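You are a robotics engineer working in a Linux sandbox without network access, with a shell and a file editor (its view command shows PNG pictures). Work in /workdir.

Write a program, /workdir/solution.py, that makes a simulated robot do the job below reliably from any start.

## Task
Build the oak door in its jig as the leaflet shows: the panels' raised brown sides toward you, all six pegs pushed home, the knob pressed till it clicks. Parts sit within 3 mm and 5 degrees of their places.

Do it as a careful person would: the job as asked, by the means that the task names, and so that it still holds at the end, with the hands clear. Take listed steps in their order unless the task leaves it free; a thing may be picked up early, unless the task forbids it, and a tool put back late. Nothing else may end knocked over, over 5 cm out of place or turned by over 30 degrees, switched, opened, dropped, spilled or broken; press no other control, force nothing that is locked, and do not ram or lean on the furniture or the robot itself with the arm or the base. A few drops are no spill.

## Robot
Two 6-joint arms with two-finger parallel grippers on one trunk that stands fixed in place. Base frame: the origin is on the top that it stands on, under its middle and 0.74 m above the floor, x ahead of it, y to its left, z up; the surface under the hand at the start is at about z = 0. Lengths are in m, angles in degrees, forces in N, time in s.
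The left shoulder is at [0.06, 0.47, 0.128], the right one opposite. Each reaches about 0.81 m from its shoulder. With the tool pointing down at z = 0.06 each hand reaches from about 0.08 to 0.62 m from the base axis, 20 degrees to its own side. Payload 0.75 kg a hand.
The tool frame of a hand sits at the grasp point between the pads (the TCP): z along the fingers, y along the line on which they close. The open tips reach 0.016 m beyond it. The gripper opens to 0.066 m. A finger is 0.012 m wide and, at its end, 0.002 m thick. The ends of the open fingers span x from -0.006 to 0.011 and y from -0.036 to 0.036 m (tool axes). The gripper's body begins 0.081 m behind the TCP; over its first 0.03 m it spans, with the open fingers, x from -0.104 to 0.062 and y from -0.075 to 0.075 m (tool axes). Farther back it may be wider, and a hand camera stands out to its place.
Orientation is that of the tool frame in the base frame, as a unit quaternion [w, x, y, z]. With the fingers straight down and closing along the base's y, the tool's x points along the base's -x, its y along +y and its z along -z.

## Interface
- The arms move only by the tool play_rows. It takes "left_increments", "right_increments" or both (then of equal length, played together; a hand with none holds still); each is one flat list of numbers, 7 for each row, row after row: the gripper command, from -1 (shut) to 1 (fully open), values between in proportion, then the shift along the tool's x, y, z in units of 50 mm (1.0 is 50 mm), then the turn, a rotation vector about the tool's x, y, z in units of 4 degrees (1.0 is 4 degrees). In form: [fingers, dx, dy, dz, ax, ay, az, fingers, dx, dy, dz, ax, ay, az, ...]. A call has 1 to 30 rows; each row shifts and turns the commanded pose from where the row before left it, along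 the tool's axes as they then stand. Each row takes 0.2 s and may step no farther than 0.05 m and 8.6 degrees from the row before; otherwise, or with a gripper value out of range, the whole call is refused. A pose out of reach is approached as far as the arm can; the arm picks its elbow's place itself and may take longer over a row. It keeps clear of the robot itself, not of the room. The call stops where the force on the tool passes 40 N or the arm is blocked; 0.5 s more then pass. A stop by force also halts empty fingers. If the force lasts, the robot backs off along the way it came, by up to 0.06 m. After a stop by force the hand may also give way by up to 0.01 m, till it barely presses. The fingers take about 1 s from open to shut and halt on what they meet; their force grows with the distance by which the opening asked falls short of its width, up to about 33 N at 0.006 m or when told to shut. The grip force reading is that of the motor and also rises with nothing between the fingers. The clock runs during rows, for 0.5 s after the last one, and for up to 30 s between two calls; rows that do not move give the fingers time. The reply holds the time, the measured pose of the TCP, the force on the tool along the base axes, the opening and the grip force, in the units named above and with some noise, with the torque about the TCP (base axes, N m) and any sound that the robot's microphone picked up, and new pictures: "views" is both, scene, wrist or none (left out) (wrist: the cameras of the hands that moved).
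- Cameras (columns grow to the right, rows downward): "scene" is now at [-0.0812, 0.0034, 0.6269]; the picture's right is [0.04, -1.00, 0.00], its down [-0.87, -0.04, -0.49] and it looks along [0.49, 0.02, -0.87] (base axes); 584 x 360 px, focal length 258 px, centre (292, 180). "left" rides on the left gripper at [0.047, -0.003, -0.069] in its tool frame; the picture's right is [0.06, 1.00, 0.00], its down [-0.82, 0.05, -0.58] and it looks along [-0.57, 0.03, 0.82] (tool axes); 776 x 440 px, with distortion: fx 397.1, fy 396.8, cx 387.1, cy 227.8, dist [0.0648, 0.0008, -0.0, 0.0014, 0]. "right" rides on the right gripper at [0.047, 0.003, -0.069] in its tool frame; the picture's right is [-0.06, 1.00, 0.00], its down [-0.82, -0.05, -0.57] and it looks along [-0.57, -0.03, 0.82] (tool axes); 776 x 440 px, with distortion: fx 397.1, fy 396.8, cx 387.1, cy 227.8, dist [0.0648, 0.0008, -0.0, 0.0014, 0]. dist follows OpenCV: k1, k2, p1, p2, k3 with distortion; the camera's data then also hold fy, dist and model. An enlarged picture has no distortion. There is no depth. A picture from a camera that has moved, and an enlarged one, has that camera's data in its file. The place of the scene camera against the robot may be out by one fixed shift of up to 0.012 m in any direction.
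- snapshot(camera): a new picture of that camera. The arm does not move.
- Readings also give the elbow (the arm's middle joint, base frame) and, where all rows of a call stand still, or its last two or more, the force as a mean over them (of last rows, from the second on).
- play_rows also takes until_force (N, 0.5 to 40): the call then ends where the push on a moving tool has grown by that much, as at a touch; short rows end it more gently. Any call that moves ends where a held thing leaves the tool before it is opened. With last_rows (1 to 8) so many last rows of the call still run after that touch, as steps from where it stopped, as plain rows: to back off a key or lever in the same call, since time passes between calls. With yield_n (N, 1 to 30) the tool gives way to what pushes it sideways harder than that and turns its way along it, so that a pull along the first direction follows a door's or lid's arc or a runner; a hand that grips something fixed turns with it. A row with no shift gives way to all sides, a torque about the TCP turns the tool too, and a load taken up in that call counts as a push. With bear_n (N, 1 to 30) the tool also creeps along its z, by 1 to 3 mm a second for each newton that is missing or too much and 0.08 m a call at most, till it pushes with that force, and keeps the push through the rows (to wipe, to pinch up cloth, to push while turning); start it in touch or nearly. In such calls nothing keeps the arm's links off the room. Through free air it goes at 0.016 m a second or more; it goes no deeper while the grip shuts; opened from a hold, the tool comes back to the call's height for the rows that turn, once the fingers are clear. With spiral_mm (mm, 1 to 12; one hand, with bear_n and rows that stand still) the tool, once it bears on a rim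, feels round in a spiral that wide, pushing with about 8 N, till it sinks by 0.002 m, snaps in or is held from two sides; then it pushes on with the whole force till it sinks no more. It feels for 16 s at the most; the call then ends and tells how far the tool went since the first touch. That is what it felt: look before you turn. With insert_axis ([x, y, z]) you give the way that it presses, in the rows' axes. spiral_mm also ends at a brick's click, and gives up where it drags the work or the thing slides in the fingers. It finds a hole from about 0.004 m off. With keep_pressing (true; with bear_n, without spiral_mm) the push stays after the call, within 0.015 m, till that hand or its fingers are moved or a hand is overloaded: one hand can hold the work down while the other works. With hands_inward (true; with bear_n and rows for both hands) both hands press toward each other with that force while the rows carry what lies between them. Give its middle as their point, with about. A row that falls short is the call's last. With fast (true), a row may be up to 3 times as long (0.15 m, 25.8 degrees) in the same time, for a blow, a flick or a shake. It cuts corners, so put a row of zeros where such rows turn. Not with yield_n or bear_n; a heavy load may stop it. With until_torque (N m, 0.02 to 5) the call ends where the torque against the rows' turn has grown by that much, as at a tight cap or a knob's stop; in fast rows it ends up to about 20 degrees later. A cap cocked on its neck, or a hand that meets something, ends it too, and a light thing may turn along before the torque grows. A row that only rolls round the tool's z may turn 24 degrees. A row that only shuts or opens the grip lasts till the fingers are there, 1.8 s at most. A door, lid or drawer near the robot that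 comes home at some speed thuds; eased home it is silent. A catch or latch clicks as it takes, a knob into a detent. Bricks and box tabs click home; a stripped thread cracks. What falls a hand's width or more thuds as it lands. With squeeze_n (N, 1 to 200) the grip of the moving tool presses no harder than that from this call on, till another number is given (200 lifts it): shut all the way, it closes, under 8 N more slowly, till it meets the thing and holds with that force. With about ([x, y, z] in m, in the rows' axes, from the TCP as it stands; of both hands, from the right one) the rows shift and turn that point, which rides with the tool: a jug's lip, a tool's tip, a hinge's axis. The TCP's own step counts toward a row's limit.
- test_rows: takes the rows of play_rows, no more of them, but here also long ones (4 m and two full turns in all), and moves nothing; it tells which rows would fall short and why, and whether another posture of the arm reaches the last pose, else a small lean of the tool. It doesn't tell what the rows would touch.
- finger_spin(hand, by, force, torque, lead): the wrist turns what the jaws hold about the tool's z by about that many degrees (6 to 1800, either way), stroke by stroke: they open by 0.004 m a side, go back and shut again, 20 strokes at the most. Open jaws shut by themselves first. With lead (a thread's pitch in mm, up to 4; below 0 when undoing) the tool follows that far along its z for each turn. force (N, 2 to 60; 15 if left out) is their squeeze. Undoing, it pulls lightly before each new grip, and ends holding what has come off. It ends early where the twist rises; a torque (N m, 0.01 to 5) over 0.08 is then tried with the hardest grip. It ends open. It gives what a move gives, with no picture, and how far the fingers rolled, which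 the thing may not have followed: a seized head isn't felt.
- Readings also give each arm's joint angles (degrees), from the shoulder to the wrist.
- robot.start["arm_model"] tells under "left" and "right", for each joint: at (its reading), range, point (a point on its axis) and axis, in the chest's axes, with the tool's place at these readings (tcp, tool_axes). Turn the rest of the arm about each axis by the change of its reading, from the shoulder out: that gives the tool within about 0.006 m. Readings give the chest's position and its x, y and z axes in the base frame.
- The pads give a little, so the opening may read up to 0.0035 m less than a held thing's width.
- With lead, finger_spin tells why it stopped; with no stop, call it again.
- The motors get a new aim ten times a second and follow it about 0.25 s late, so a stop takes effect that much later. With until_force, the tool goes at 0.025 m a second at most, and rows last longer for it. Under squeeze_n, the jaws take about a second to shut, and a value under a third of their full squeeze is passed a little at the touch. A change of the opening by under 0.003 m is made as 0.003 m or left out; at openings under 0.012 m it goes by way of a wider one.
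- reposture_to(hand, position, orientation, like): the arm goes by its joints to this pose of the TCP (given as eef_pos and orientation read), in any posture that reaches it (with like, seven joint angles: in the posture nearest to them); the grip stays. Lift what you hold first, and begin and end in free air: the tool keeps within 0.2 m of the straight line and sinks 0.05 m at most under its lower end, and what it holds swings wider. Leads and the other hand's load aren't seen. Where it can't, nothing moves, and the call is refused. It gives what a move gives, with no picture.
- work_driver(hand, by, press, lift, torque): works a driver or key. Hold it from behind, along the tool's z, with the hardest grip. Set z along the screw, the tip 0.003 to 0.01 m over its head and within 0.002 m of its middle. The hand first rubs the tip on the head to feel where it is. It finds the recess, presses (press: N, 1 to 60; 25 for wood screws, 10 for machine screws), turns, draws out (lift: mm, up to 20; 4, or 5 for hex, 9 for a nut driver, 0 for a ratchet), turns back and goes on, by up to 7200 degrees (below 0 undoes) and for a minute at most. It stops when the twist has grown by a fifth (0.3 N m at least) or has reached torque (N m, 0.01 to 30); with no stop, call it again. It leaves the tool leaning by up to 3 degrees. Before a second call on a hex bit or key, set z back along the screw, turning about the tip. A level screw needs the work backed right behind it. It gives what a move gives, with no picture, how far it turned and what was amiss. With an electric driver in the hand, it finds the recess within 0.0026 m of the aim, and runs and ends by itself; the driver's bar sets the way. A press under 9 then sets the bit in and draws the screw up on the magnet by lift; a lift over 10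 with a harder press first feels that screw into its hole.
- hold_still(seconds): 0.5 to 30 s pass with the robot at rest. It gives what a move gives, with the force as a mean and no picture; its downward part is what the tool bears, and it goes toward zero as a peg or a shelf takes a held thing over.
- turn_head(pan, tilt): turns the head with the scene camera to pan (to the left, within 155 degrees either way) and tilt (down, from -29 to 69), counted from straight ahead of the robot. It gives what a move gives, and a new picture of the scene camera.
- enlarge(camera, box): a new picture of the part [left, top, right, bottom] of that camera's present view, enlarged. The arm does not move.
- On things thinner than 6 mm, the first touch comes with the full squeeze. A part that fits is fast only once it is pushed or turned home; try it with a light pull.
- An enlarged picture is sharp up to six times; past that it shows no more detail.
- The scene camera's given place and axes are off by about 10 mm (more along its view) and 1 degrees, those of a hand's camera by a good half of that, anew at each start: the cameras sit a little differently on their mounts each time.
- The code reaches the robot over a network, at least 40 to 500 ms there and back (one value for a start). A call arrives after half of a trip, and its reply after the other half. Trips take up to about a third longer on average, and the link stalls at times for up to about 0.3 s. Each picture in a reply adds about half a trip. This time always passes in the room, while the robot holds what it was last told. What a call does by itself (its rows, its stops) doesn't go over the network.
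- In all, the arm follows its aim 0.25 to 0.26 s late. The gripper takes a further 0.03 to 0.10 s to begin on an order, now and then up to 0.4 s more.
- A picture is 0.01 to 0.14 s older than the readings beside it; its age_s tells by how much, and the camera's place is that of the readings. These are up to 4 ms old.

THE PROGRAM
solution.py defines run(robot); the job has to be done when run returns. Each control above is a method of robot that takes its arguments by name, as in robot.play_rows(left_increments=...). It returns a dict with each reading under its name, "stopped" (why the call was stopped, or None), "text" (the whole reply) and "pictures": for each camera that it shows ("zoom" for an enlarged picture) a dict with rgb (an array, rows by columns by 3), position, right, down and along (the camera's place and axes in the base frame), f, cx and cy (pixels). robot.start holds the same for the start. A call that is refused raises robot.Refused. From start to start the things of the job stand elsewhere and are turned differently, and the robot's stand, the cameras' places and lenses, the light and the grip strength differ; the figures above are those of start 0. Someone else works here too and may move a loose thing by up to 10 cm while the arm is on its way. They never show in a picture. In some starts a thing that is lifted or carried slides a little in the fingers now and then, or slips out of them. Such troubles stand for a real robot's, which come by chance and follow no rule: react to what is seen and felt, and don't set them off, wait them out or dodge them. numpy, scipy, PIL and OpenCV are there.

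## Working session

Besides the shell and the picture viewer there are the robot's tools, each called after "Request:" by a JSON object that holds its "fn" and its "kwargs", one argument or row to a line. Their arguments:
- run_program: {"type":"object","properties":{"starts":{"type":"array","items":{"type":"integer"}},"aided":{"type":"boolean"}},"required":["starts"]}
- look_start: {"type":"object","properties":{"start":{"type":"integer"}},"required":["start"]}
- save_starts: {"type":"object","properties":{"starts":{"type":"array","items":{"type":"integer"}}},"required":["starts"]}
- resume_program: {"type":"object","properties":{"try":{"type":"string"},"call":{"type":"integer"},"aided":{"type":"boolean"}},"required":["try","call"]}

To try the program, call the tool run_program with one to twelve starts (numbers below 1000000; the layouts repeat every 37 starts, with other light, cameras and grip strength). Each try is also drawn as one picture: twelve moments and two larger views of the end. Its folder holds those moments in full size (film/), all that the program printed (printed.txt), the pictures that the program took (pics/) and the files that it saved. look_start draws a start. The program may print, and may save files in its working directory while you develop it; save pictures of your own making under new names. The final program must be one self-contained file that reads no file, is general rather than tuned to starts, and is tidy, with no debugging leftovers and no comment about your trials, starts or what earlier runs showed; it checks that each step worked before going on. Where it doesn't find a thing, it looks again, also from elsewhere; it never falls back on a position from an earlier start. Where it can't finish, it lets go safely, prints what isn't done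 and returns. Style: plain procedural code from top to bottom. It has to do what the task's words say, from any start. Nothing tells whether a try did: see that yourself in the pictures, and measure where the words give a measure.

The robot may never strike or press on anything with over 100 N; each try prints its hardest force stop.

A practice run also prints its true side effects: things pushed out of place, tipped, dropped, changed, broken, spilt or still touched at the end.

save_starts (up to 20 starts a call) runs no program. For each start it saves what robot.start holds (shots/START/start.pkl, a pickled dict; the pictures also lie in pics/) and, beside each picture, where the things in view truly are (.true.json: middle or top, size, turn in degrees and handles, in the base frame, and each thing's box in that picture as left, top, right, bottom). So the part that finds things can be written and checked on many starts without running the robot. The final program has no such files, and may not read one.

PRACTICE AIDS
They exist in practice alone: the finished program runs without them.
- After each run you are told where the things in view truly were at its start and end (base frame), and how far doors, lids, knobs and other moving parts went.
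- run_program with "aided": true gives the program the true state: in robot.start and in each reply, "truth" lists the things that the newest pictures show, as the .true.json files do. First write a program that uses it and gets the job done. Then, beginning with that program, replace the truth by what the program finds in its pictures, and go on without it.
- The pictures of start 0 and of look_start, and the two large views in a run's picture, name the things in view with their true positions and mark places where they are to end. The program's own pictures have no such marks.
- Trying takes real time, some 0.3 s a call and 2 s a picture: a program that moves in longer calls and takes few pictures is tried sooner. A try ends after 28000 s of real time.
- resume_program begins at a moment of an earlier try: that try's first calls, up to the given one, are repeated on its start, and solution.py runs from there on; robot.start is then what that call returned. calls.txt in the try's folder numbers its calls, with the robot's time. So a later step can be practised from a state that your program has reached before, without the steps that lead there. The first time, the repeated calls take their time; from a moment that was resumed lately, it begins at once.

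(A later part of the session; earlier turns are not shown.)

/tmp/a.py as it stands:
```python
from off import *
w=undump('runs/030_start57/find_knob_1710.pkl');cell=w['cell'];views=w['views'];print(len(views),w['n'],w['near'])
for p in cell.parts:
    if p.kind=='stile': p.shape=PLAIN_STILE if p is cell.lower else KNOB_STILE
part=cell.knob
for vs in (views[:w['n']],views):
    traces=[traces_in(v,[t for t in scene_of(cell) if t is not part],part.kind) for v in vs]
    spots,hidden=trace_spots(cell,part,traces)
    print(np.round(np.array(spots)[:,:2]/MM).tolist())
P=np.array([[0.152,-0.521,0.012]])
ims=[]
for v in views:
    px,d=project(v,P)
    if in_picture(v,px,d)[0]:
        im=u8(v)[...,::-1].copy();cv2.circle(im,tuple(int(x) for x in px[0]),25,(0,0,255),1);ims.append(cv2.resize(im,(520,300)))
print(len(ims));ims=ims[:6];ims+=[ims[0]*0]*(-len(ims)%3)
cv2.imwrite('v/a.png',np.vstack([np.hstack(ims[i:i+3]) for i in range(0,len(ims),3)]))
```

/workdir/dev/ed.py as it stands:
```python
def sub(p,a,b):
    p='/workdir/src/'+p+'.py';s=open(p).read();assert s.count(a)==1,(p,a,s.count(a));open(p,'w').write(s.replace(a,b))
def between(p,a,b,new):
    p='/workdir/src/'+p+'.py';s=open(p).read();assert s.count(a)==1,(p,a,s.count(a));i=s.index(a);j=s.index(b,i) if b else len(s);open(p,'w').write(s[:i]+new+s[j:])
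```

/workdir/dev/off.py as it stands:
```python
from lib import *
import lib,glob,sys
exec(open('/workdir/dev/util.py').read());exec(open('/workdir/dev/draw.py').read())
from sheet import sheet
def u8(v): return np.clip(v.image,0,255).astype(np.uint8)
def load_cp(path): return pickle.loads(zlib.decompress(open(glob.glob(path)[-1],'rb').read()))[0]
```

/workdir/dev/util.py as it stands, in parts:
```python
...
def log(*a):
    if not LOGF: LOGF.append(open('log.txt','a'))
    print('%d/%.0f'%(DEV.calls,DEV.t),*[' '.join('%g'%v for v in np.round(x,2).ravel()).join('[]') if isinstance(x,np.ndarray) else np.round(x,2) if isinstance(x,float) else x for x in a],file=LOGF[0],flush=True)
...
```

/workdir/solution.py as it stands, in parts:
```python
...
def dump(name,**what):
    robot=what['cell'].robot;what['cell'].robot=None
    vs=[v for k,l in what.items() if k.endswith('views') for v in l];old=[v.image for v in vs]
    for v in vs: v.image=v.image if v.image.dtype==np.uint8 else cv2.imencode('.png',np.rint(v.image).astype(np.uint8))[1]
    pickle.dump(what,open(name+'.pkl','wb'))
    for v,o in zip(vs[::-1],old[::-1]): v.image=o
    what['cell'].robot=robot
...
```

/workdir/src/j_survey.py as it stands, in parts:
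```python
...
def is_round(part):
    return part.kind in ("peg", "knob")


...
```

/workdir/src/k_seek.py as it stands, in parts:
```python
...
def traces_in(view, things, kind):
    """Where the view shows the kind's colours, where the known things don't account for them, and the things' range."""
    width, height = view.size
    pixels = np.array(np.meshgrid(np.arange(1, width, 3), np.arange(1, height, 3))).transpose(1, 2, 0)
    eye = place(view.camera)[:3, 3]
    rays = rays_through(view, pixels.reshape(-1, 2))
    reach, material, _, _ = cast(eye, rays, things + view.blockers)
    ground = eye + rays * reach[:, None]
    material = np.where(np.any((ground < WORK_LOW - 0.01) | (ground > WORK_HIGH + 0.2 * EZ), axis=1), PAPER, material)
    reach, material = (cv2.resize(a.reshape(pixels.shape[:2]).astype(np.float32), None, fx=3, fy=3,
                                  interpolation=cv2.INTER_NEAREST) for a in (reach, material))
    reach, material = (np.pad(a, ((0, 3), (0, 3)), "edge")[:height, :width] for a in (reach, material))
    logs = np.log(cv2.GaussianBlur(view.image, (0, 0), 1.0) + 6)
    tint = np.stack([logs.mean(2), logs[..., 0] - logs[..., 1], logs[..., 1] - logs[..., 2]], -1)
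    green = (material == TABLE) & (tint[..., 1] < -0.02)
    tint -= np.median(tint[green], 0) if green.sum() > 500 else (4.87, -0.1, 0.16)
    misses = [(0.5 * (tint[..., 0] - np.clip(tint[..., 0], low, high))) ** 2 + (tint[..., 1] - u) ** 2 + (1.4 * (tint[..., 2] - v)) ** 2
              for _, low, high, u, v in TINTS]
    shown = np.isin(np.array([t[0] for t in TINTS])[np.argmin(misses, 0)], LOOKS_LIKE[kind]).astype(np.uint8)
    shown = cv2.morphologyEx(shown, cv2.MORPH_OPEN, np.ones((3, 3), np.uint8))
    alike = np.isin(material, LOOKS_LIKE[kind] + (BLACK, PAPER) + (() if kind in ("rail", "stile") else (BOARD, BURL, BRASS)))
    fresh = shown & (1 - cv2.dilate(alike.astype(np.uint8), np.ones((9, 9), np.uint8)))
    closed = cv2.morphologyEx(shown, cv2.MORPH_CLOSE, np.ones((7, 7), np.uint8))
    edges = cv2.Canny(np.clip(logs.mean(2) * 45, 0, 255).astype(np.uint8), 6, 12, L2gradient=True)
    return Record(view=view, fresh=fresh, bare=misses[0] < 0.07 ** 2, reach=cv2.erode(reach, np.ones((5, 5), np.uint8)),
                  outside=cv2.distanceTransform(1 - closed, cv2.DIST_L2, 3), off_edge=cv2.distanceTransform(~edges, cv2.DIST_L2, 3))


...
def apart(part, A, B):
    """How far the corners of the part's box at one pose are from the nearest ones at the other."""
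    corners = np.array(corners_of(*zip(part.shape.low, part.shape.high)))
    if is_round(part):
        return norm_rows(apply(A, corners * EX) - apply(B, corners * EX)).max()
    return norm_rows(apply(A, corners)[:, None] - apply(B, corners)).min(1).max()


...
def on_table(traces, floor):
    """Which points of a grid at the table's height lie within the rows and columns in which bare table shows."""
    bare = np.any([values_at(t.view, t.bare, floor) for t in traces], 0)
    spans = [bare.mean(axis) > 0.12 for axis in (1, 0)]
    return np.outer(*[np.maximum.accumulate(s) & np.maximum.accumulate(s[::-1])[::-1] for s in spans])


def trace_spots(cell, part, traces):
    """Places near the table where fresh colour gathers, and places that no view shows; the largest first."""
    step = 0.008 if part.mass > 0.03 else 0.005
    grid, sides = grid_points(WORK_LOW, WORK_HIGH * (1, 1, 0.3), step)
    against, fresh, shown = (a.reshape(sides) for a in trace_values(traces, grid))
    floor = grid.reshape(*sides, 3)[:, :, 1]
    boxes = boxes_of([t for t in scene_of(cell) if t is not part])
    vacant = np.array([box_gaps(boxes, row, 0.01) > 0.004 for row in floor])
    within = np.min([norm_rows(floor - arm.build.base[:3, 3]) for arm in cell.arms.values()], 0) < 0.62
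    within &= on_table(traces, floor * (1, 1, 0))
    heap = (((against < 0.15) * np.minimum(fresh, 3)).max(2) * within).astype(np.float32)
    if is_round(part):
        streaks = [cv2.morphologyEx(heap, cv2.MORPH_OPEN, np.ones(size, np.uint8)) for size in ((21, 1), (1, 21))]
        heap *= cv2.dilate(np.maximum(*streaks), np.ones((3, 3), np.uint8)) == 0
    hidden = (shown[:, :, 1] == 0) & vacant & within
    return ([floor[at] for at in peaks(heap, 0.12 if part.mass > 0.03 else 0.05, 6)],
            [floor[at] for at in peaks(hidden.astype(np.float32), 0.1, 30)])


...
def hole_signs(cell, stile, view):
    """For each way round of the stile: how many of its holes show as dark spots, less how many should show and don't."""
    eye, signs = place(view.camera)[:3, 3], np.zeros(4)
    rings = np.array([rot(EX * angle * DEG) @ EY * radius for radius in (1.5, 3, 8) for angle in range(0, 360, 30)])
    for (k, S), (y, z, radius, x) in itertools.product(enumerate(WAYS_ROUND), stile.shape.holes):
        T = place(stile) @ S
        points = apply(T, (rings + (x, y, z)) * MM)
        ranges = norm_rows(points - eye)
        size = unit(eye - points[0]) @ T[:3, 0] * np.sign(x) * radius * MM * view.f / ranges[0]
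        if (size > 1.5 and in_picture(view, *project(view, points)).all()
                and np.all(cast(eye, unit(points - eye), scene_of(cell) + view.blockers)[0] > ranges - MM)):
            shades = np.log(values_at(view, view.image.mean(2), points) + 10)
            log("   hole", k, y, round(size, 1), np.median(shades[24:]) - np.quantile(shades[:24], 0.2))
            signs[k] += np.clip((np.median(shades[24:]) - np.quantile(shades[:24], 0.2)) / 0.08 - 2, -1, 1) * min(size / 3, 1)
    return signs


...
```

View /workdir/v/a.png

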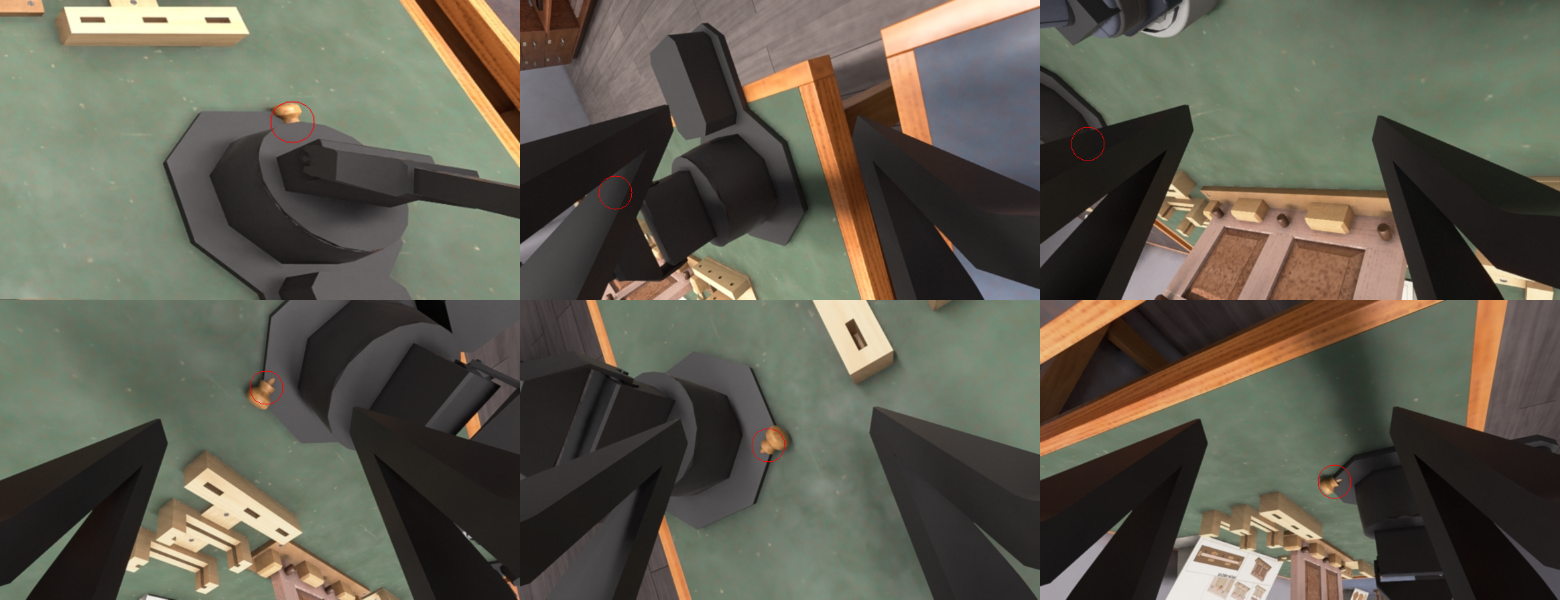

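```bash
cd /workdir/dev; cat > /tmp/e2.py <<'E'
from ed import *
sub('k_seek','''    if is_round(part):
        streaks = [cv2.morphologyEx(heap, cv2.MORPH_OPEN, np.ones(size, np.uint8)) for size in ((21, 1), (1, 21))]
        heap *= cv2.dilate(np.maximum(*streaks), np.ones((3, 3), np.uint8)) == 0
''','')
sub('k_seek','''    within &= on_table(traces, floor * (1, 1, 0))
''','''    border = np.ones((21, 21) if is_round(part) else (1, 1), np.uint8)
    within &= cv2.erode(on_table(traces, floor * (1, 1, 0)).astype(np.uint8), border) > 0
''')
sub('k_seek','''            log("   hole", k, y, round(size, 1), np.median(shades[24:]) - np.quantile(shades[:24], 0.2))
''','')
E
PYTHONPATH=. python3 /tmp/e2.py; cd ..; ./py 300 /tmp/a.py; cat src/a_geom.py src/b_kin.py src/f_body.py src/g_plan.py build.py
```

```text
34 6 [ 0.3492 -0.1519  0.2085]
[[327.0, 558.0], [182.0, 558.0], [567.0, 558.0], [442.0, 558.0], [622.0, 558.0], [252.0, 558.0]]
[[302.0, 308.0], [167.0, -527.0], [332.0, -22.0], [302.0, 238.0], [277.0, -392.0], [277.0, -322.0]]
8
import contextlib
import itertools
import math
from types import SimpleNamespace as Record

import cv2
import numpy as np
from scipy.spatial import ConvexHull
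from scipy.spatial.transform import Rotation

MM = 0.001
DEG = math.pi / 180
EX, EY, EZ = np.eye(3)


# ---------------------------------------------------------------- poses (4 x 4 matrices)

def pose(position=(0, 0, 0), rotation=None):
    T = np.eye(4)
    T[:3, 3] = position
    if rotation is not None:
        T[:3, :3] = rotation
    return T


def rot(vector):
    return cv2.Rodrigues(np.asarray(vector, float).reshape(3, 1))[0]


def rotvec(R):
    return Rotation.from_matrix(R[:3, :3]).as_rotvec()


def inv(T):
    return pose(-T[:3, :3].T @ T[:3, 3], T[:3, :3].T)


def apply(T, points):
    return np.asarray(points, float) @ T[:3, :3].T + T[:3, 3]


def unit(v):
    v = np.asarray(v, float)
    return v / (np.linalg.norm(v, axis=-1, keepdims=True) + 1e-12)


def norm(v):
    return float(np.linalg.norm(v))


def frame(position, y, z):
    """The pose with this z axis and its y axis as near to y as can be."""
    z = unit(z)
    x = unit(np.cross(y, z))
    return pose(position, np.column_stack([x, np.cross(z, x), z]))


def shifted(T, shift):
    return pose(T[:3, 3] + shift, T[:3, :3])


def nudged(T, step):
    """T shifted by step[:3] and turned about its own origin by step[3:], in outer axes."""
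    return pose(T[:3, 3] + step[:3], rot(step[3:]) @ T[:3, :3])


def gap(A, B):
    """The step for which nudged(A, step) is B."""
    return np.r_[B[:3, 3] - A[:3, 3], rotvec(B[:3, :3] @ A[:3, :3].T)]


def turned_about(T, point, vector):
    R = rot(vector)
    return pose(point + R @ (T[:3, 3] - point), R @ T[:3, :3])


# ---------------------------------------------------------------- arm kinematics
# Joints: waist, shoulder, elbow, forearm roll, wrist pitch, wrist roll (radians, signs as on the right arm).

HANDS = ("left", "right")
OTHER = {"left": "right", "right": "left"}
SHOULDER = {"left": np.array([0.06, 0.47, 0.128]), "right": np.array([0.06, -0.47, 0.128])}
MIRROR = {"left": np.array([-1, 1, 1, -1, 1, -1]), "right": np.ones(6)}
UPPER_ARM, UPPER_BEND = math.hypot(0.3, 0.05955), math.atan2(0.05955, 0.3)
FOREARM, HAND_LENGTH = 0.3, 0.1998
JOINT_LOW = np.array([-140, -75, 20, -172, 11, -172]) * DEG
JOINT_HIGH = np.array([140, 68, 165, 172, 123, 172]) * DEG
STRETCHED = 48 * DEG


def rot_y(a):
    c, s = math.cos(a), math.sin(a)
    return np.array([[c, 0, s], [0, 1, 0], [-s, 0, c]])


def rot_z(a):
    c, s = math.cos(a), math.sin(a)
    return np.array([[c, -s, 0], [s, c, 0], [0, 0, 1]])


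def build_of(hand):
    """An arm as it is built: the pose of its shoulder, and what each joint truly has beyond its reading."""
    return Record(base=pose(SHOULDER[hand]), offset=np.zeros(6))


IDEAL = {hand: build_of(hand) for hand in HANDS}


def chain(build, q):
    """The tool pose, and a point on and the direction of each joint's axis."""
    q = q + build.offset
    shoulder, waist = build.base[:3, 3], build.base[:3, :3] @ rot_z(q[0])
    elbow = shoulder + waist @ rot_y(q[1] + UPPER_BEND)[:, 2] * UPPER_ARM
    fore = waist @ rot_y(q[1] + q[2]) @ rot_z(q[3])
    wrist = elbow + fore[:, 2] * FOREARM
    tool = fore @ rot_y(q[4]) @ rot_z(q[5])
    points = np.array([shoulder, shoulder, elbow, wrist, wrist, wrist])
    axes = np.array([waist[:, 2], waist[:, 1], waist[:, 1], fore[:, 2], fore[:, 1], tool[:, 2]])
    return pose(wrist + tool[:, 2] * HAND_LENGTH, tool), points, axes


def forward(build, q):
    return chain(build, q)[0]


def joint_rates(build, q, point=None):
    """How the point (the tool's own if none is given) shifts, and the tool turns, with each joint."""
    T, points, axes = chain(build, q)
    return np.vstack([np.cross(axes, (T[:3, 3] if point is None else point) - points).T, axes.T])


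def wrap(a):
    return (a + math.pi) % (2 * math.pi) - math.pi


def posture(build, T, margin=0.0):
    """The readings, elbow up, at which the tool is at T and the joints keep the margin from their ends; or None."""
    T = inv(build.base) @ T
    w = T[:3, 3] - T[:3, 2] * HAND_LENGTH
    span = norm(w)
    if not 0.05 < span < UPPER_ARM + FOREARM:
        return None
    lean = math.atan2(math.hypot(w[0], w[1]), w[2])
    upper = lean - math.acos((UPPER_ARM ** 2 + span ** 2 - FOREARM ** 2) / (2 * UPPER_ARM * span))
    fore = lean + math.acos((FOREARM ** 2 + span ** 2 - UPPER_ARM ** 2) / (2 * FOREARM * span))
    waist, shoulder = math.atan2(w[1], w[0]), upper - UPPER_BEND
    M = (rot_z(waist) @ rot_y(fore)).T @ T[:3, :3]
    q = wrap(np.array([waist, shoulder, fore - shoulder, math.atan2(M[1, 2], M[0, 2]),
                       math.acos(min(1.0, max(-1.0, M[2, 2]))), math.atan2(M[2, 1], -M[2, 0])]) - build.offset)
    return q if joint_room(q) >= margin else None


def joint_room(q):
    return min((q - JOINT_LOW).min(), (JOINT_HIGH - q).min())


def weight_torques(build, q, load=0.0):
    """The torque of the arm's own weight, and of a load at the tool, about each joint."""
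    T, points, axes = chain(build, q)
    torques = np.zeros(6)
    for last, middle, mass in ((2, (points[1] + points[2]) / 2, 0.8), (3, 0.6 * points[2] + 0.4 * points[3], 0.75),
                               (6, apply(T, (-0.012, 0, -0.125)), 0.85), (6, T[:3, 3], load)):
        lever = middle - points[:last]
        torques[:last] += 9.81 * mass * (lever[:, 0] * axes[:last, 1] - lever[:, 1] * axes[:last, 0])
    return torques


def read_pose(reply, hand):
    w, x, y, z = reply[hand + "_orientation"]
    return pose(reply[hand + "_eef_pos"], Rotation.from_quat([x, y, z, w]).as_matrix())


def read_joints(reply, hand):
    """The joint readings, sharpened with the more finely read places of the tool and the elbow."""
    q = np.delete(np.array(reply[hand + "_joint angles"], float), 2) * DEG * MIRROR[hand]
    T, points, axes = chain(IDEAL[hand], q)
    elbow = np.zeros((3, 6))
    elbow[:, :2] = np.cross(axes[:2], points[2] - points[:2]).T
    weight = np.r_[[1 / 0.0001] * 3, [1 / 0.001] * 3, [1 / 0.0003] * 3, [1 / 0.0006] * 6]
    A = np.vstack([joint_rates(IDEAL[hand], q), elbow, np.eye(6)])
    b = np.r_[gap(T, read_pose(reply, hand)), np.array(reply[hand + "_elbow"]) - points[2], np.zeros(6)]
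    return q + np.linalg.lstsq(A * weight[:, None], b * weight, rcond=None)[0]


# ---------------------------------------------------------------- the robot's own shape, and clearance

OPEN = 0.066
FINGER_TIP, FINGER_ROOT = ((-1.6, 8.4), (-0.1, 1.5), 16.5), ((-22.8, 20), (5.8, 27.9), -42)


def finger_shapes(side):
    """The outer and the inner part of the finger on that side (-1, 1) of the tool's y."""
    (tip_x, tip_y, tip_z), (root_x, root_y, root_z) = FINGER_TIP, FINGER_ROOT
    root = corners_of(root_x, np.multiply(root_y, side), [root_z])
    return (shape([solid(corners_of(tip_x, np.multiply(tip_y, side), [tip_z]) + root, BLACK)]),
            shape([solid(root + corners_of((-29, 25), (7 * side, 31 * side), [-60]), BLACK)]))


FINGERS = {side: finger_shapes(side) for side in (-1, 1)}
PALM = shape([box((-29, 25), (-64, 64), (-81, -72), BLACK), box((-31, 33), (-74, 74), (-116, -81), BLACK),
              box((-31, 33), (-24, 24), (-205, -116), BLACK), box((-104, -31), (-24, 24), (-140, -90), BLACK),
              box((36, 62), (-12, 12), (-92, -74), BLACK)])
LIMB = shape([box((-34, 34), (-34, 34), (-25, 325), BLACK)])
PEDESTAL = shape([turned_solid([(0, 104), (14, 104)], BLACK, 8), turned_solid([(14, 74), (85, 74), (165, 45)], BLACK, 8)])
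POST = shape([box((-42, 42), (-42, 42), (0, 14), BLACK), box((-16, 16), (-16, 16), (14, 480), BLACK)])


def finger_balls():
    """Balls (x, y, z, radius in mm) that cover the finger on the side of +y."""
    (tip_x, tip_y, tip_z), (root_x, root_y, root_z) = FINGER_TIP, FINGER_ROOT
    balls = []
    for z in (15, 11, 7, 2, -4, -11, -19, -28, -38):
        t = (tip_z - z) / (tip_z - root_z)
        xs, ys = (np.array(a) + t * (np.array(b) - a) for a, b in ((tip_x, root_x), (tip_y, root_y)))
        r = (ys[1] - ys[0]) / 2
        balls += [(x, ys.mean(), z, r) for x in np.linspace(xs[0] + 0.7 * r, xs[1] - 0.7 * r, 4)]
    return np.array(balls + [(x, 18, z, 13) for x in (-18, -2, 14) for z in (-52, -70)]) * MM


FINGER_BALLS = finger_balls()
PALM_BALLS = np.array([(x, y, -99, 21) for x in (-16, 18) for y in np.linspace(-60, 60, 6)]
                      + [(0, 0, z, 38) for z in (-130, -165, -200)]
                      + [(-45, 0, -118, 22), (-78, -8, -114, 28), (-78, 8, -114, 28), (50, 0, -72, 14), (38, 0, -82, 12)]) * MM


def boxes_of(things):
    """Every solid of the things as a box: turns, middles and half sizes."""
    turns, middles, halves = [np.eye(3)], [np.array([0, 0, -1.0])], [np.array([9, 9, 1.0])]
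    for t in things:
        T = place(t)
        for s in t.shape.solids:
            turns.append(T[:3, :3])
            middles.append(apply(T, s.middle))
            halves.append(np.ptp(s.corners, axis=0) / 2)
    return Record(turns=np.array(turns), middles=np.array(middles), halves=np.array(halves))


def box_gaps(boxes, points, within=0.15):
    """Each point's distance from the nearest box (the table is one); distances above within are not exact."""
    low, high = points.min(0) - within, points.max(0) + within
    extent = np.einsum("bij,bj->bi", np.abs(boxes.turns), boxes.halves)
    near = np.all((boxes.middles + extent > low) & (boxes.middles - extent < high), axis=1)
    if not near.any():
        return np.full(len(points), within)
    outside = np.abs((points[None] - boxes.middles[near, None]) @ boxes.turns[near]) - boxes.halves[near, None]
    deepest = np.maximum(np.maximum(outside[..., 0], outside[..., 1]), outside[..., 2])
    outside = np.maximum(outside, 0)
    return (np.sqrt(np.einsum("bpi,bpi->bp", outside, outside)) + np.minimum(deepest, 0)).min(0)


def hand_balls(opening):
    finger = FINGER_BALLS + (0, opening / 2, 0, 0)
    return np.vstack([finger, finger * (1, -1, 1, 1), PALM_BALLS])


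def limb_balls(points):
    """Balls along the forearm and the outer part of the upper arm, from the points of chain()."""
    shoulder, elbow, wrist = points[1], points[2], points[3]
    along = np.array([0.0, 0.14, 0.28, 0.42, 0.56, 0.7, 0.85])[:, None]
    return np.vstack([np.column_stack([elbow + along * (wrist - elbow), [0.055, 0.05, 0.048, 0.046, 0.044, 0.04, 0.038]]),
                      np.column_stack([shoulder + along[4:] * (elbow - shoulder), [0.045] * 3])])


def surface_points(its_shape, spacing=0.008):
    """Points along a shape's edges."""
    points = its_shape.points[(its_shape.spacing >= spacing * 0.7) & ~its_shape.is_hole]
    points = np.vstack([points] + [s.corners for s in its_shape.solids])
    return points[np.unique(np.round(points / (0.7 * spacing)), axis=0, return_index=True)[1]]



# ---------------------------------------------------------------- finding a way
# A space is what one arm has to keep clear of, with the fingers' opening and the points of what they carry.

JOINT_REACH = np.array([0.7, 0.7, 0.5, 0.3, 0.3, 0.15])


def space_of(arm, things, opening=OPEN, load=None):
    return Record(build=arm.build, hand=arm.hand, barred=arm.barred, boxes=boxes_of(things),
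                  balls=hand_balls(opening), load=np.zeros((0, 3)) if load is None else load)


def mount_gaps(shoulder, points):
    """How far the points are outside the zones round an arm's mount and the post's foot, from which the robot keeps its hand."""
    p = points - shoulder * (1, 1, 0)
    plate = norm_rows(np.maximum(np.abs(p + 0.018 * EX) - (0.092, 0.076, 0.061), 0))
    column = np.hypot(norm_rows(p[:, :2]), np.maximum(p[:, 2] - 0.149, 0)) - 0.015
    foot = norm_rows(np.maximum(np.abs(points) - (0.042, 0.042, 0.014), 0))
    return np.min([plate, column, foot], 0) - 0.037


def singular_gap(q):
    """How far the arm is from having its wrist over its shoulder or its elbow straight, where rows go astray."""
    outward = UPPER_ARM * math.sin(q[1] + UPPER_BEND) + FOREARM * math.sin(q[1] + q[2])
    return min(0.6 * (outward - 0.04), 0.1 * (q[2] - JOINT_LOW[2]))


def clearance(space, q, within=0.12):
    T, points, _ = chain(space.build, q)
    ends = np.vstack([np.column_stack([apply(T, space.balls[:, :3]), space.balls[:, 3]]),
                      np.column_stack([apply(T, space.load), np.zeros(len(space.load))])])
    limb = limb_balls(points)
    own = np.minimum(segment_gaps(ends[:, :3], points[1], points[2]) - 0.045,
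                     segment_gaps(ends[:, :3], points[2], points[3] + 0.4 * (points[2] - points[3])) - 0.02)
    hand = len(space.balls)
    own[:hand] = np.minimum(own[:hand], mount_gaps(SHOULDER[space.hand], apply(forward(IDEAL[space.hand], q), space.balls[:, :3])))
    return min((box_gaps(space.boxes, ends[:, :3], within) - ends[:, 3]).min(), 6 * (own - ends[:, 3]).min(),
               (box_gaps(space.boxes, limb[:, :3], within) - limb[:, 3]).min(), singular_gap(q),
               *[travel(q, b) - 0.03 for b in space.barred])


def segment_gaps(points, a, b):
    t = np.clip((points - a) @ (b - a) / ((b - a) @ (b - a)), 0, 1)
    return norm_rows(points - a - t[:, None] * (b - a))


def travel(a, b):
    return norm((b - a) * JOINT_REACH)


def way_clear(space, q, margin):
    """Joint sets that lead from a tight place toward the clear, by small shifts of the tool."""
    way, room = [q], clearance(space, q)
    while room < margin and len(way) < 14:
        T = forward(space.build, way[-1])
        steps = [posture(space.build, shifted(T, 0.008 * unit(d)))
                 for d in [EZ, -T[:3, 2]] + [EZ * up + rot_z(a * DEG) @ EX for up in (0.3, 1.5) for a in range(0, 360, 45)]]
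        rooms = [-1 if q is None or travel(q, way[-1]) > 0.04 else clearance(space, q) - 0.0007 * (k > 0) for k, q in enumerate(steps)]
        if max(rooms) < room - 0.0003:
            break
        way.append(steps[int(np.argmax(rooms))])
        room = max(room, max(rooms))
    return way


def clear_way(space, start, goal, margin):
    """A way that first leaves a tight start, and comes to a tight goal from the clear; or None."""
    way = joint_way(space, start, goal, margin, 0)
    if way is None:
        first, last = way_clear(space, start, margin), way_clear(space, goal, margin)
        way = joint_way(space, first[-1], last[-1], margin, 500)
        return way and first[:-1] + way + last[-2::-1]
    return way


def joint_way(space, start, goal, margin, effort):
    """Joint sets between which straight joint moves keep the margin (less near a tight start or goal), or None."""
    ends = [(q, clearance(space, q) - 0.003) for q in (start, goal)]

    def spare(q):
        return clearance(space, q) - min([margin] + [room + 0.12 * travel(q, end) for end, room in ends])

    def free_until(a, b):
        done, length = 0.0, max(travel(a, b), 1e-9)
        last = a
        while True:
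            q = a + (b - a) * min(done / length, 1.0)
            room = spare(q)
            if room < 0:
                return last
            if done >= length:
                return b
            last, done = q, done + min(max(0.008, room), 0.06)

    if free_until(start, goal) is goal:
        return [start, goal]
    random = np.random.default_rng(1)
    low = np.maximum(JOINT_LOW + 0.1, np.minimum(start, goal) - 0.9)
    high = np.minimum(JOINT_HIGH - 0.1, np.maximum(start, goal) + 0.9)
    trees = [[(start, None)], [(goal, None)]]

    def grow(tree, target):
        parent = min(tree, key=lambda twig: travel(twig[0], target))
        end = free_until(parent[0], target)
        if end is target or travel(end, parent[0]) > 0.01:
            tree.append((end, parent))
            return tree[-1]
        return None

    def root_path(twig):
        return [] if twig is None else root_path(twig[1]) + [twig[0]]

    for attempt in range(effort):
        side = attempt % 2
        target = random.uniform(low, high)
        if attempt % 8 < 4:
            target = trees[side][random.integers(len(trees[side]))][0] + random.normal(size=6) * 0.2 + (0, -0.25, -0.1, 0, 0, 0)
            target = np.clip(target, JOINT_LOW + 0.1, JOINT_HIGH - 0.1)
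        first = grow(trees[side], target)
        second = first and grow(trees[1 - side], first[0])
        if second and second[0] is first[0]:
            way = root_path(first) + root_path(second)[-2::-1]
            way = way[::-1] if side else way
            for _ in range(40):
                i, j = sorted(random.choice(len(way) - 1, 2))
                a, b = (way[k] + (way[k + 1] - way[k]) * random.uniform() * random.integers(2) for k in (i, j))
                b = way[j + 1] if random.integers(2) else b
                if i < j and free_until(a, b) is b:
                    way = way[:i + 1] + [a, b] + way[j + 1:]
                    way = way[:1] + [q for before, q in zip(way, way[1:]) if travel(before, q) > 1e-6]
            return way
    return None
import sys,glob
parts=[open(f).read() for f in sorted(glob.glob('/workdir/src/*.py'))]
for f in sys.argv[1:]: parts.append('\n'+open(f).read())
open('/workdir/solution.py','w').write(''.join(parts).rstrip()+'\n')
```

```bash
cd /workdir/dev; cat > /tmp/e2.py <<'E'
from ed import *
sub('k_seek','''    border = np.ones((21, 21) if is_round(part) else (1, 1), np.uint8)
    within &= cv2.erode(on_table(traces, floor * (1, 1, 0)).astype(np.uint8), border) > 0
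''','''    within &= on_table(traces, floor * (1, 1, 0))
''')
sub('k_seek','''    closed = cv2.morphologyEx(shown''','''    if kind in ("peg", "knob"):
        _, patch, sizes, _ = cv2.connectedComponentsWithStats(fresh)
        fresh &= sizes[patch, 2:4].max(2) * reach / view.f < 0.08
    closed = cv2.morphologyEx(shown''')
E
PYTHONPATH=. python3 /tmp/e2.py; cd ..; ./py 300 /tmp/a.py; awk 'length>120' src/*.py | wc -l;  awk 'length>130' src/*.py | grep -v 'log(' | wc -l; python3 -c "import pyflakes" ; python3 -c "import black"; python3 -c "import pycodestyle"; python3 --version
```

```text
34 6 [ 0.3492 -0.1519  0.2085]
[[582.0, 583.0], [647.0, 583.0], [-28.0, 388.0], [512.0, 578.0], [247.0, 598.0]]
[[167.0, -527.0], [332.0, -22.0], [277.0, -392.0], [277.0, -322.0], [382.0, -172.0], [302.0, 298.0]]
8
102
21
Python 3.13.15Traceback (most recent call last):
  File "<string>", line 1, in <module>
    import pyflakes
ModuleNotFoundError: No module named 'pyflakes'
Traceback (most recent call last):
  File "<string>", line 1, in <module>
    import black
ModuleNotFoundError: No module named 'black'
Traceback (most recent call last):
  File "<string>", line 1, in <module>
    import pycodestyle
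ModuleNotFoundError: No module named 'pycodestyle'
```

```bash
cd /workdir; cat > final.py <<'E'
"""Builds the final solution.py: no log/snap lines, long lines wrapped."""
import ast,glob,io,re,sys,tokenize
W=120
text=''.join(open(f).read() for f in sorted(glob.glob('/workdir/src/*.py')))
lines=text.split('\n');drop=set()
for n in ast.walk(ast.parse(text)):
    if isinstance(n,ast.Expr) and isinstance(n.value,ast.Call) and getattr(n.value.func,'id','') in ('log','snap'):
        drop|=set(range(n.lineno-1,n.end_lineno))
text='\n'.join(l for i,l in enumerate(lines) if i not in drop and not l.endswith('# dev'))
tree=ast.dump(ast.parse(text))
def wrap_once(text):
    lines=text.split('\n');toks=list(tokenize.generate_tokens(io.StringIO(text).readline))
    stack=[];cands={}
    for i,t in enumerate(toks):
        r,c=t.start
        if len(lines[r-1])>W if r<=len(lines) else False:
            prev=toks[i-1]
            if stack and prev.end[0]==r and prev.end[1]<c<=W+1:
                rank={'for':0,'if':1,'else':2,'or':2,'and':2.5,'+':3,'-':3,'&':3,'|':3,'*':4,'/':4,'@':4,'<':3.5,'>':3.5}.get(t.string)
                if prev.string==',': rank=1.5 if not any(x.string=='for' for x in toks[i-4:i] ) else 9
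                if t.string=='-' and prev.type==tokenize.OP and prev.string not in ')]' and prev.string!=',': rank=None
                if rank is not None:
                    ind=stack[-1]+1;rest=len(lines[r-1])-c
                    cands.setdefault(r,[]).append((len(stack)*3+rank+(20 if ind+rest>W else 0)+max(0,ind-70)/8+abs(c-95)/40,c,ind))
        if t.string in ('(','[','{') and t.type==tokenize.OP: stack.append(c)
        elif t.string in (')',']','}') and t.type==tokenize.OP: stack.pop()
    for r in sorted(cands,reverse=True):
        _,c,ind=min(cands[r]);l=lines[r-1];lines[r-1:r]=[l[:c].rstrip(),' '*ind+l[c:]]
    return '\n'.join(lines),len(cands)
for _ in range(3): text,n=wrap_once(text)
text=re.sub(r'\n{4,}','\n\n\n',text).rstrip()+'\n'
assert ast.dump(ast.parse(text))==tree
open(sys.argv[1] if len(sys.argv)>1 else '/workdir/solution.py','w').write(text)
T=ast.parse(text);L=text.split('\n')
for i,l in enumerate(L):
    if len(l)>W: print('LONG',i+1,l)
used={n.id for n in ast.walk(T) if isinstance(n,ast.Name) and isinstance(n.ctx,ast.Load)}
import builtins
top=set()
for n in T.body:
    names=[n.name] if isinstance(n,(ast.FunctionDef,ast.ClassDef)) else [(a.asname or a.name) for a in n.names] if isinstance(n,(ast.Import,ast.ImportFrom)) else [x.id for x in ast.walk(n) if isinstance(x,ast.Name) and isinstance(x.ctx,ast.Store)]
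    for m in names:
        if m in top and isinstance(n,ast.FunctionDef): print('TWICE',m)
        top.add(m)
        if m not in used and m!='run': print('UNUSED',m)
for f in T.body:
    if isinstance(f,ast.FunctionDef):
        st={n.id for n in ast.walk(f) if isinstance(n,ast.Name) and isinstance(n.ctx,ast.Store)}|{a.arg for a in ast.walk(f) if isinstance(a,ast.arg)}|{n.name for n in ast.walk(f) if isinstance(n,(ast.FunctionDef,ast.ExceptHandler)) and n is not f}
        ld={n.id for n in ast.walk(f) if isinstance(n,ast.Name) and isinstance(n.ctx,ast.Load)}
        for m in st-ld-{'_',None}: print('UNUSED LOCAL',f.name,m)
        for m in ld-st-top-set(dir(builtins)): print('UNDEFINED',f.name,m)
attrs={n.attr for n in ast.walk(T) if isinstance(n,ast.Attribute) and isinstance(n.ctx,ast.Load)}
made={k.arg for n in ast.walk(T) if isinstance(n,ast.Call) and getattr(n.func,'id','') in('Record','node') for k in n.keywords}|{n.attr for n in ast.walk(T) if isinstance(n,ast.Attribute) and isinstance(n.ctx,ast.Store)}
print('unread fields',made-attrs-{None});print(len(L),'lines')
E
python3 final.py /tmp/final.py
```

```text
LONG 715     """How far the points are outside the zones round an arm's mount and the post's foot, from which the robot keeps its hand."""
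LONG 921     """Tell the arm to stay where it is. Its commanded pose, which the robot alters near its limits, is then known again."""
LONG 967     """Go along the joint sets from where the arm is, with boost more on the commands. Gives how far the joints fell short."""
LONG 1031     """The joint set for a small step to the goal. Large joints that would add more error than they mend stay at rest."""
LONG 1060     """Step the tool along the axis to the goal, at which the point is given. Held up, it pushes with up to most, or till a click."""
LONG 1079     """Push lightly toward the goal and lead the point round in a widening spiral, mostly by the wrist, till it sinks."""
LONG 1527     """For each point: how far the views put it outside the colours, how many show it fresh and how many show it at all."""
LONG 1675     """The best fit of the part round that spot, or None. A guess is just tried, but for a rail it has to beat other poses."""
LONG 1724     """Find the part anywhere, in these views and as many more as it takes. near: where it was last; guesses: likely poses."""
LONG 1756     """For each way round of the stile: how many of its holes show as dark spots, less how many should show and don't."""
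LONG 1814     """Give each rail that isn't seated its grooves, looking closely at its narrow sides till each groove has been seen."""
LONG 1848     """Grips that close along that axis on the middle (mm), with the tips beyond it; angle 0 points down the part's z."""
LONG 1917     """0 where the arm moves freely at this posture, and less toward its joints' ends, its full stretch and a straight wrist."""
LONG 2032     """A rail is best held low and with the camera above the fingers, and a peg so that its head doesn't hide its tip."""
LONG 2042     """The arm, and its tool's pose, with which the edge of the shut fingertips best bears on a round part that is home."""
LONG 2176     """A stile's long edges fit wherever it is along its length. Gives the best fit with it slid that way, and its pose."""
LONG 2186     """Fit the part within the close spread and, where that doesn't convince, the wide one. Unless made out, it stays put."""
UNUSED LOCAL sight_fingers cell
UNUSED LOCAL ease arm
UNUSED LOCAL fit_part before
unread fields {'radius', 'force'}
2968 lines
```

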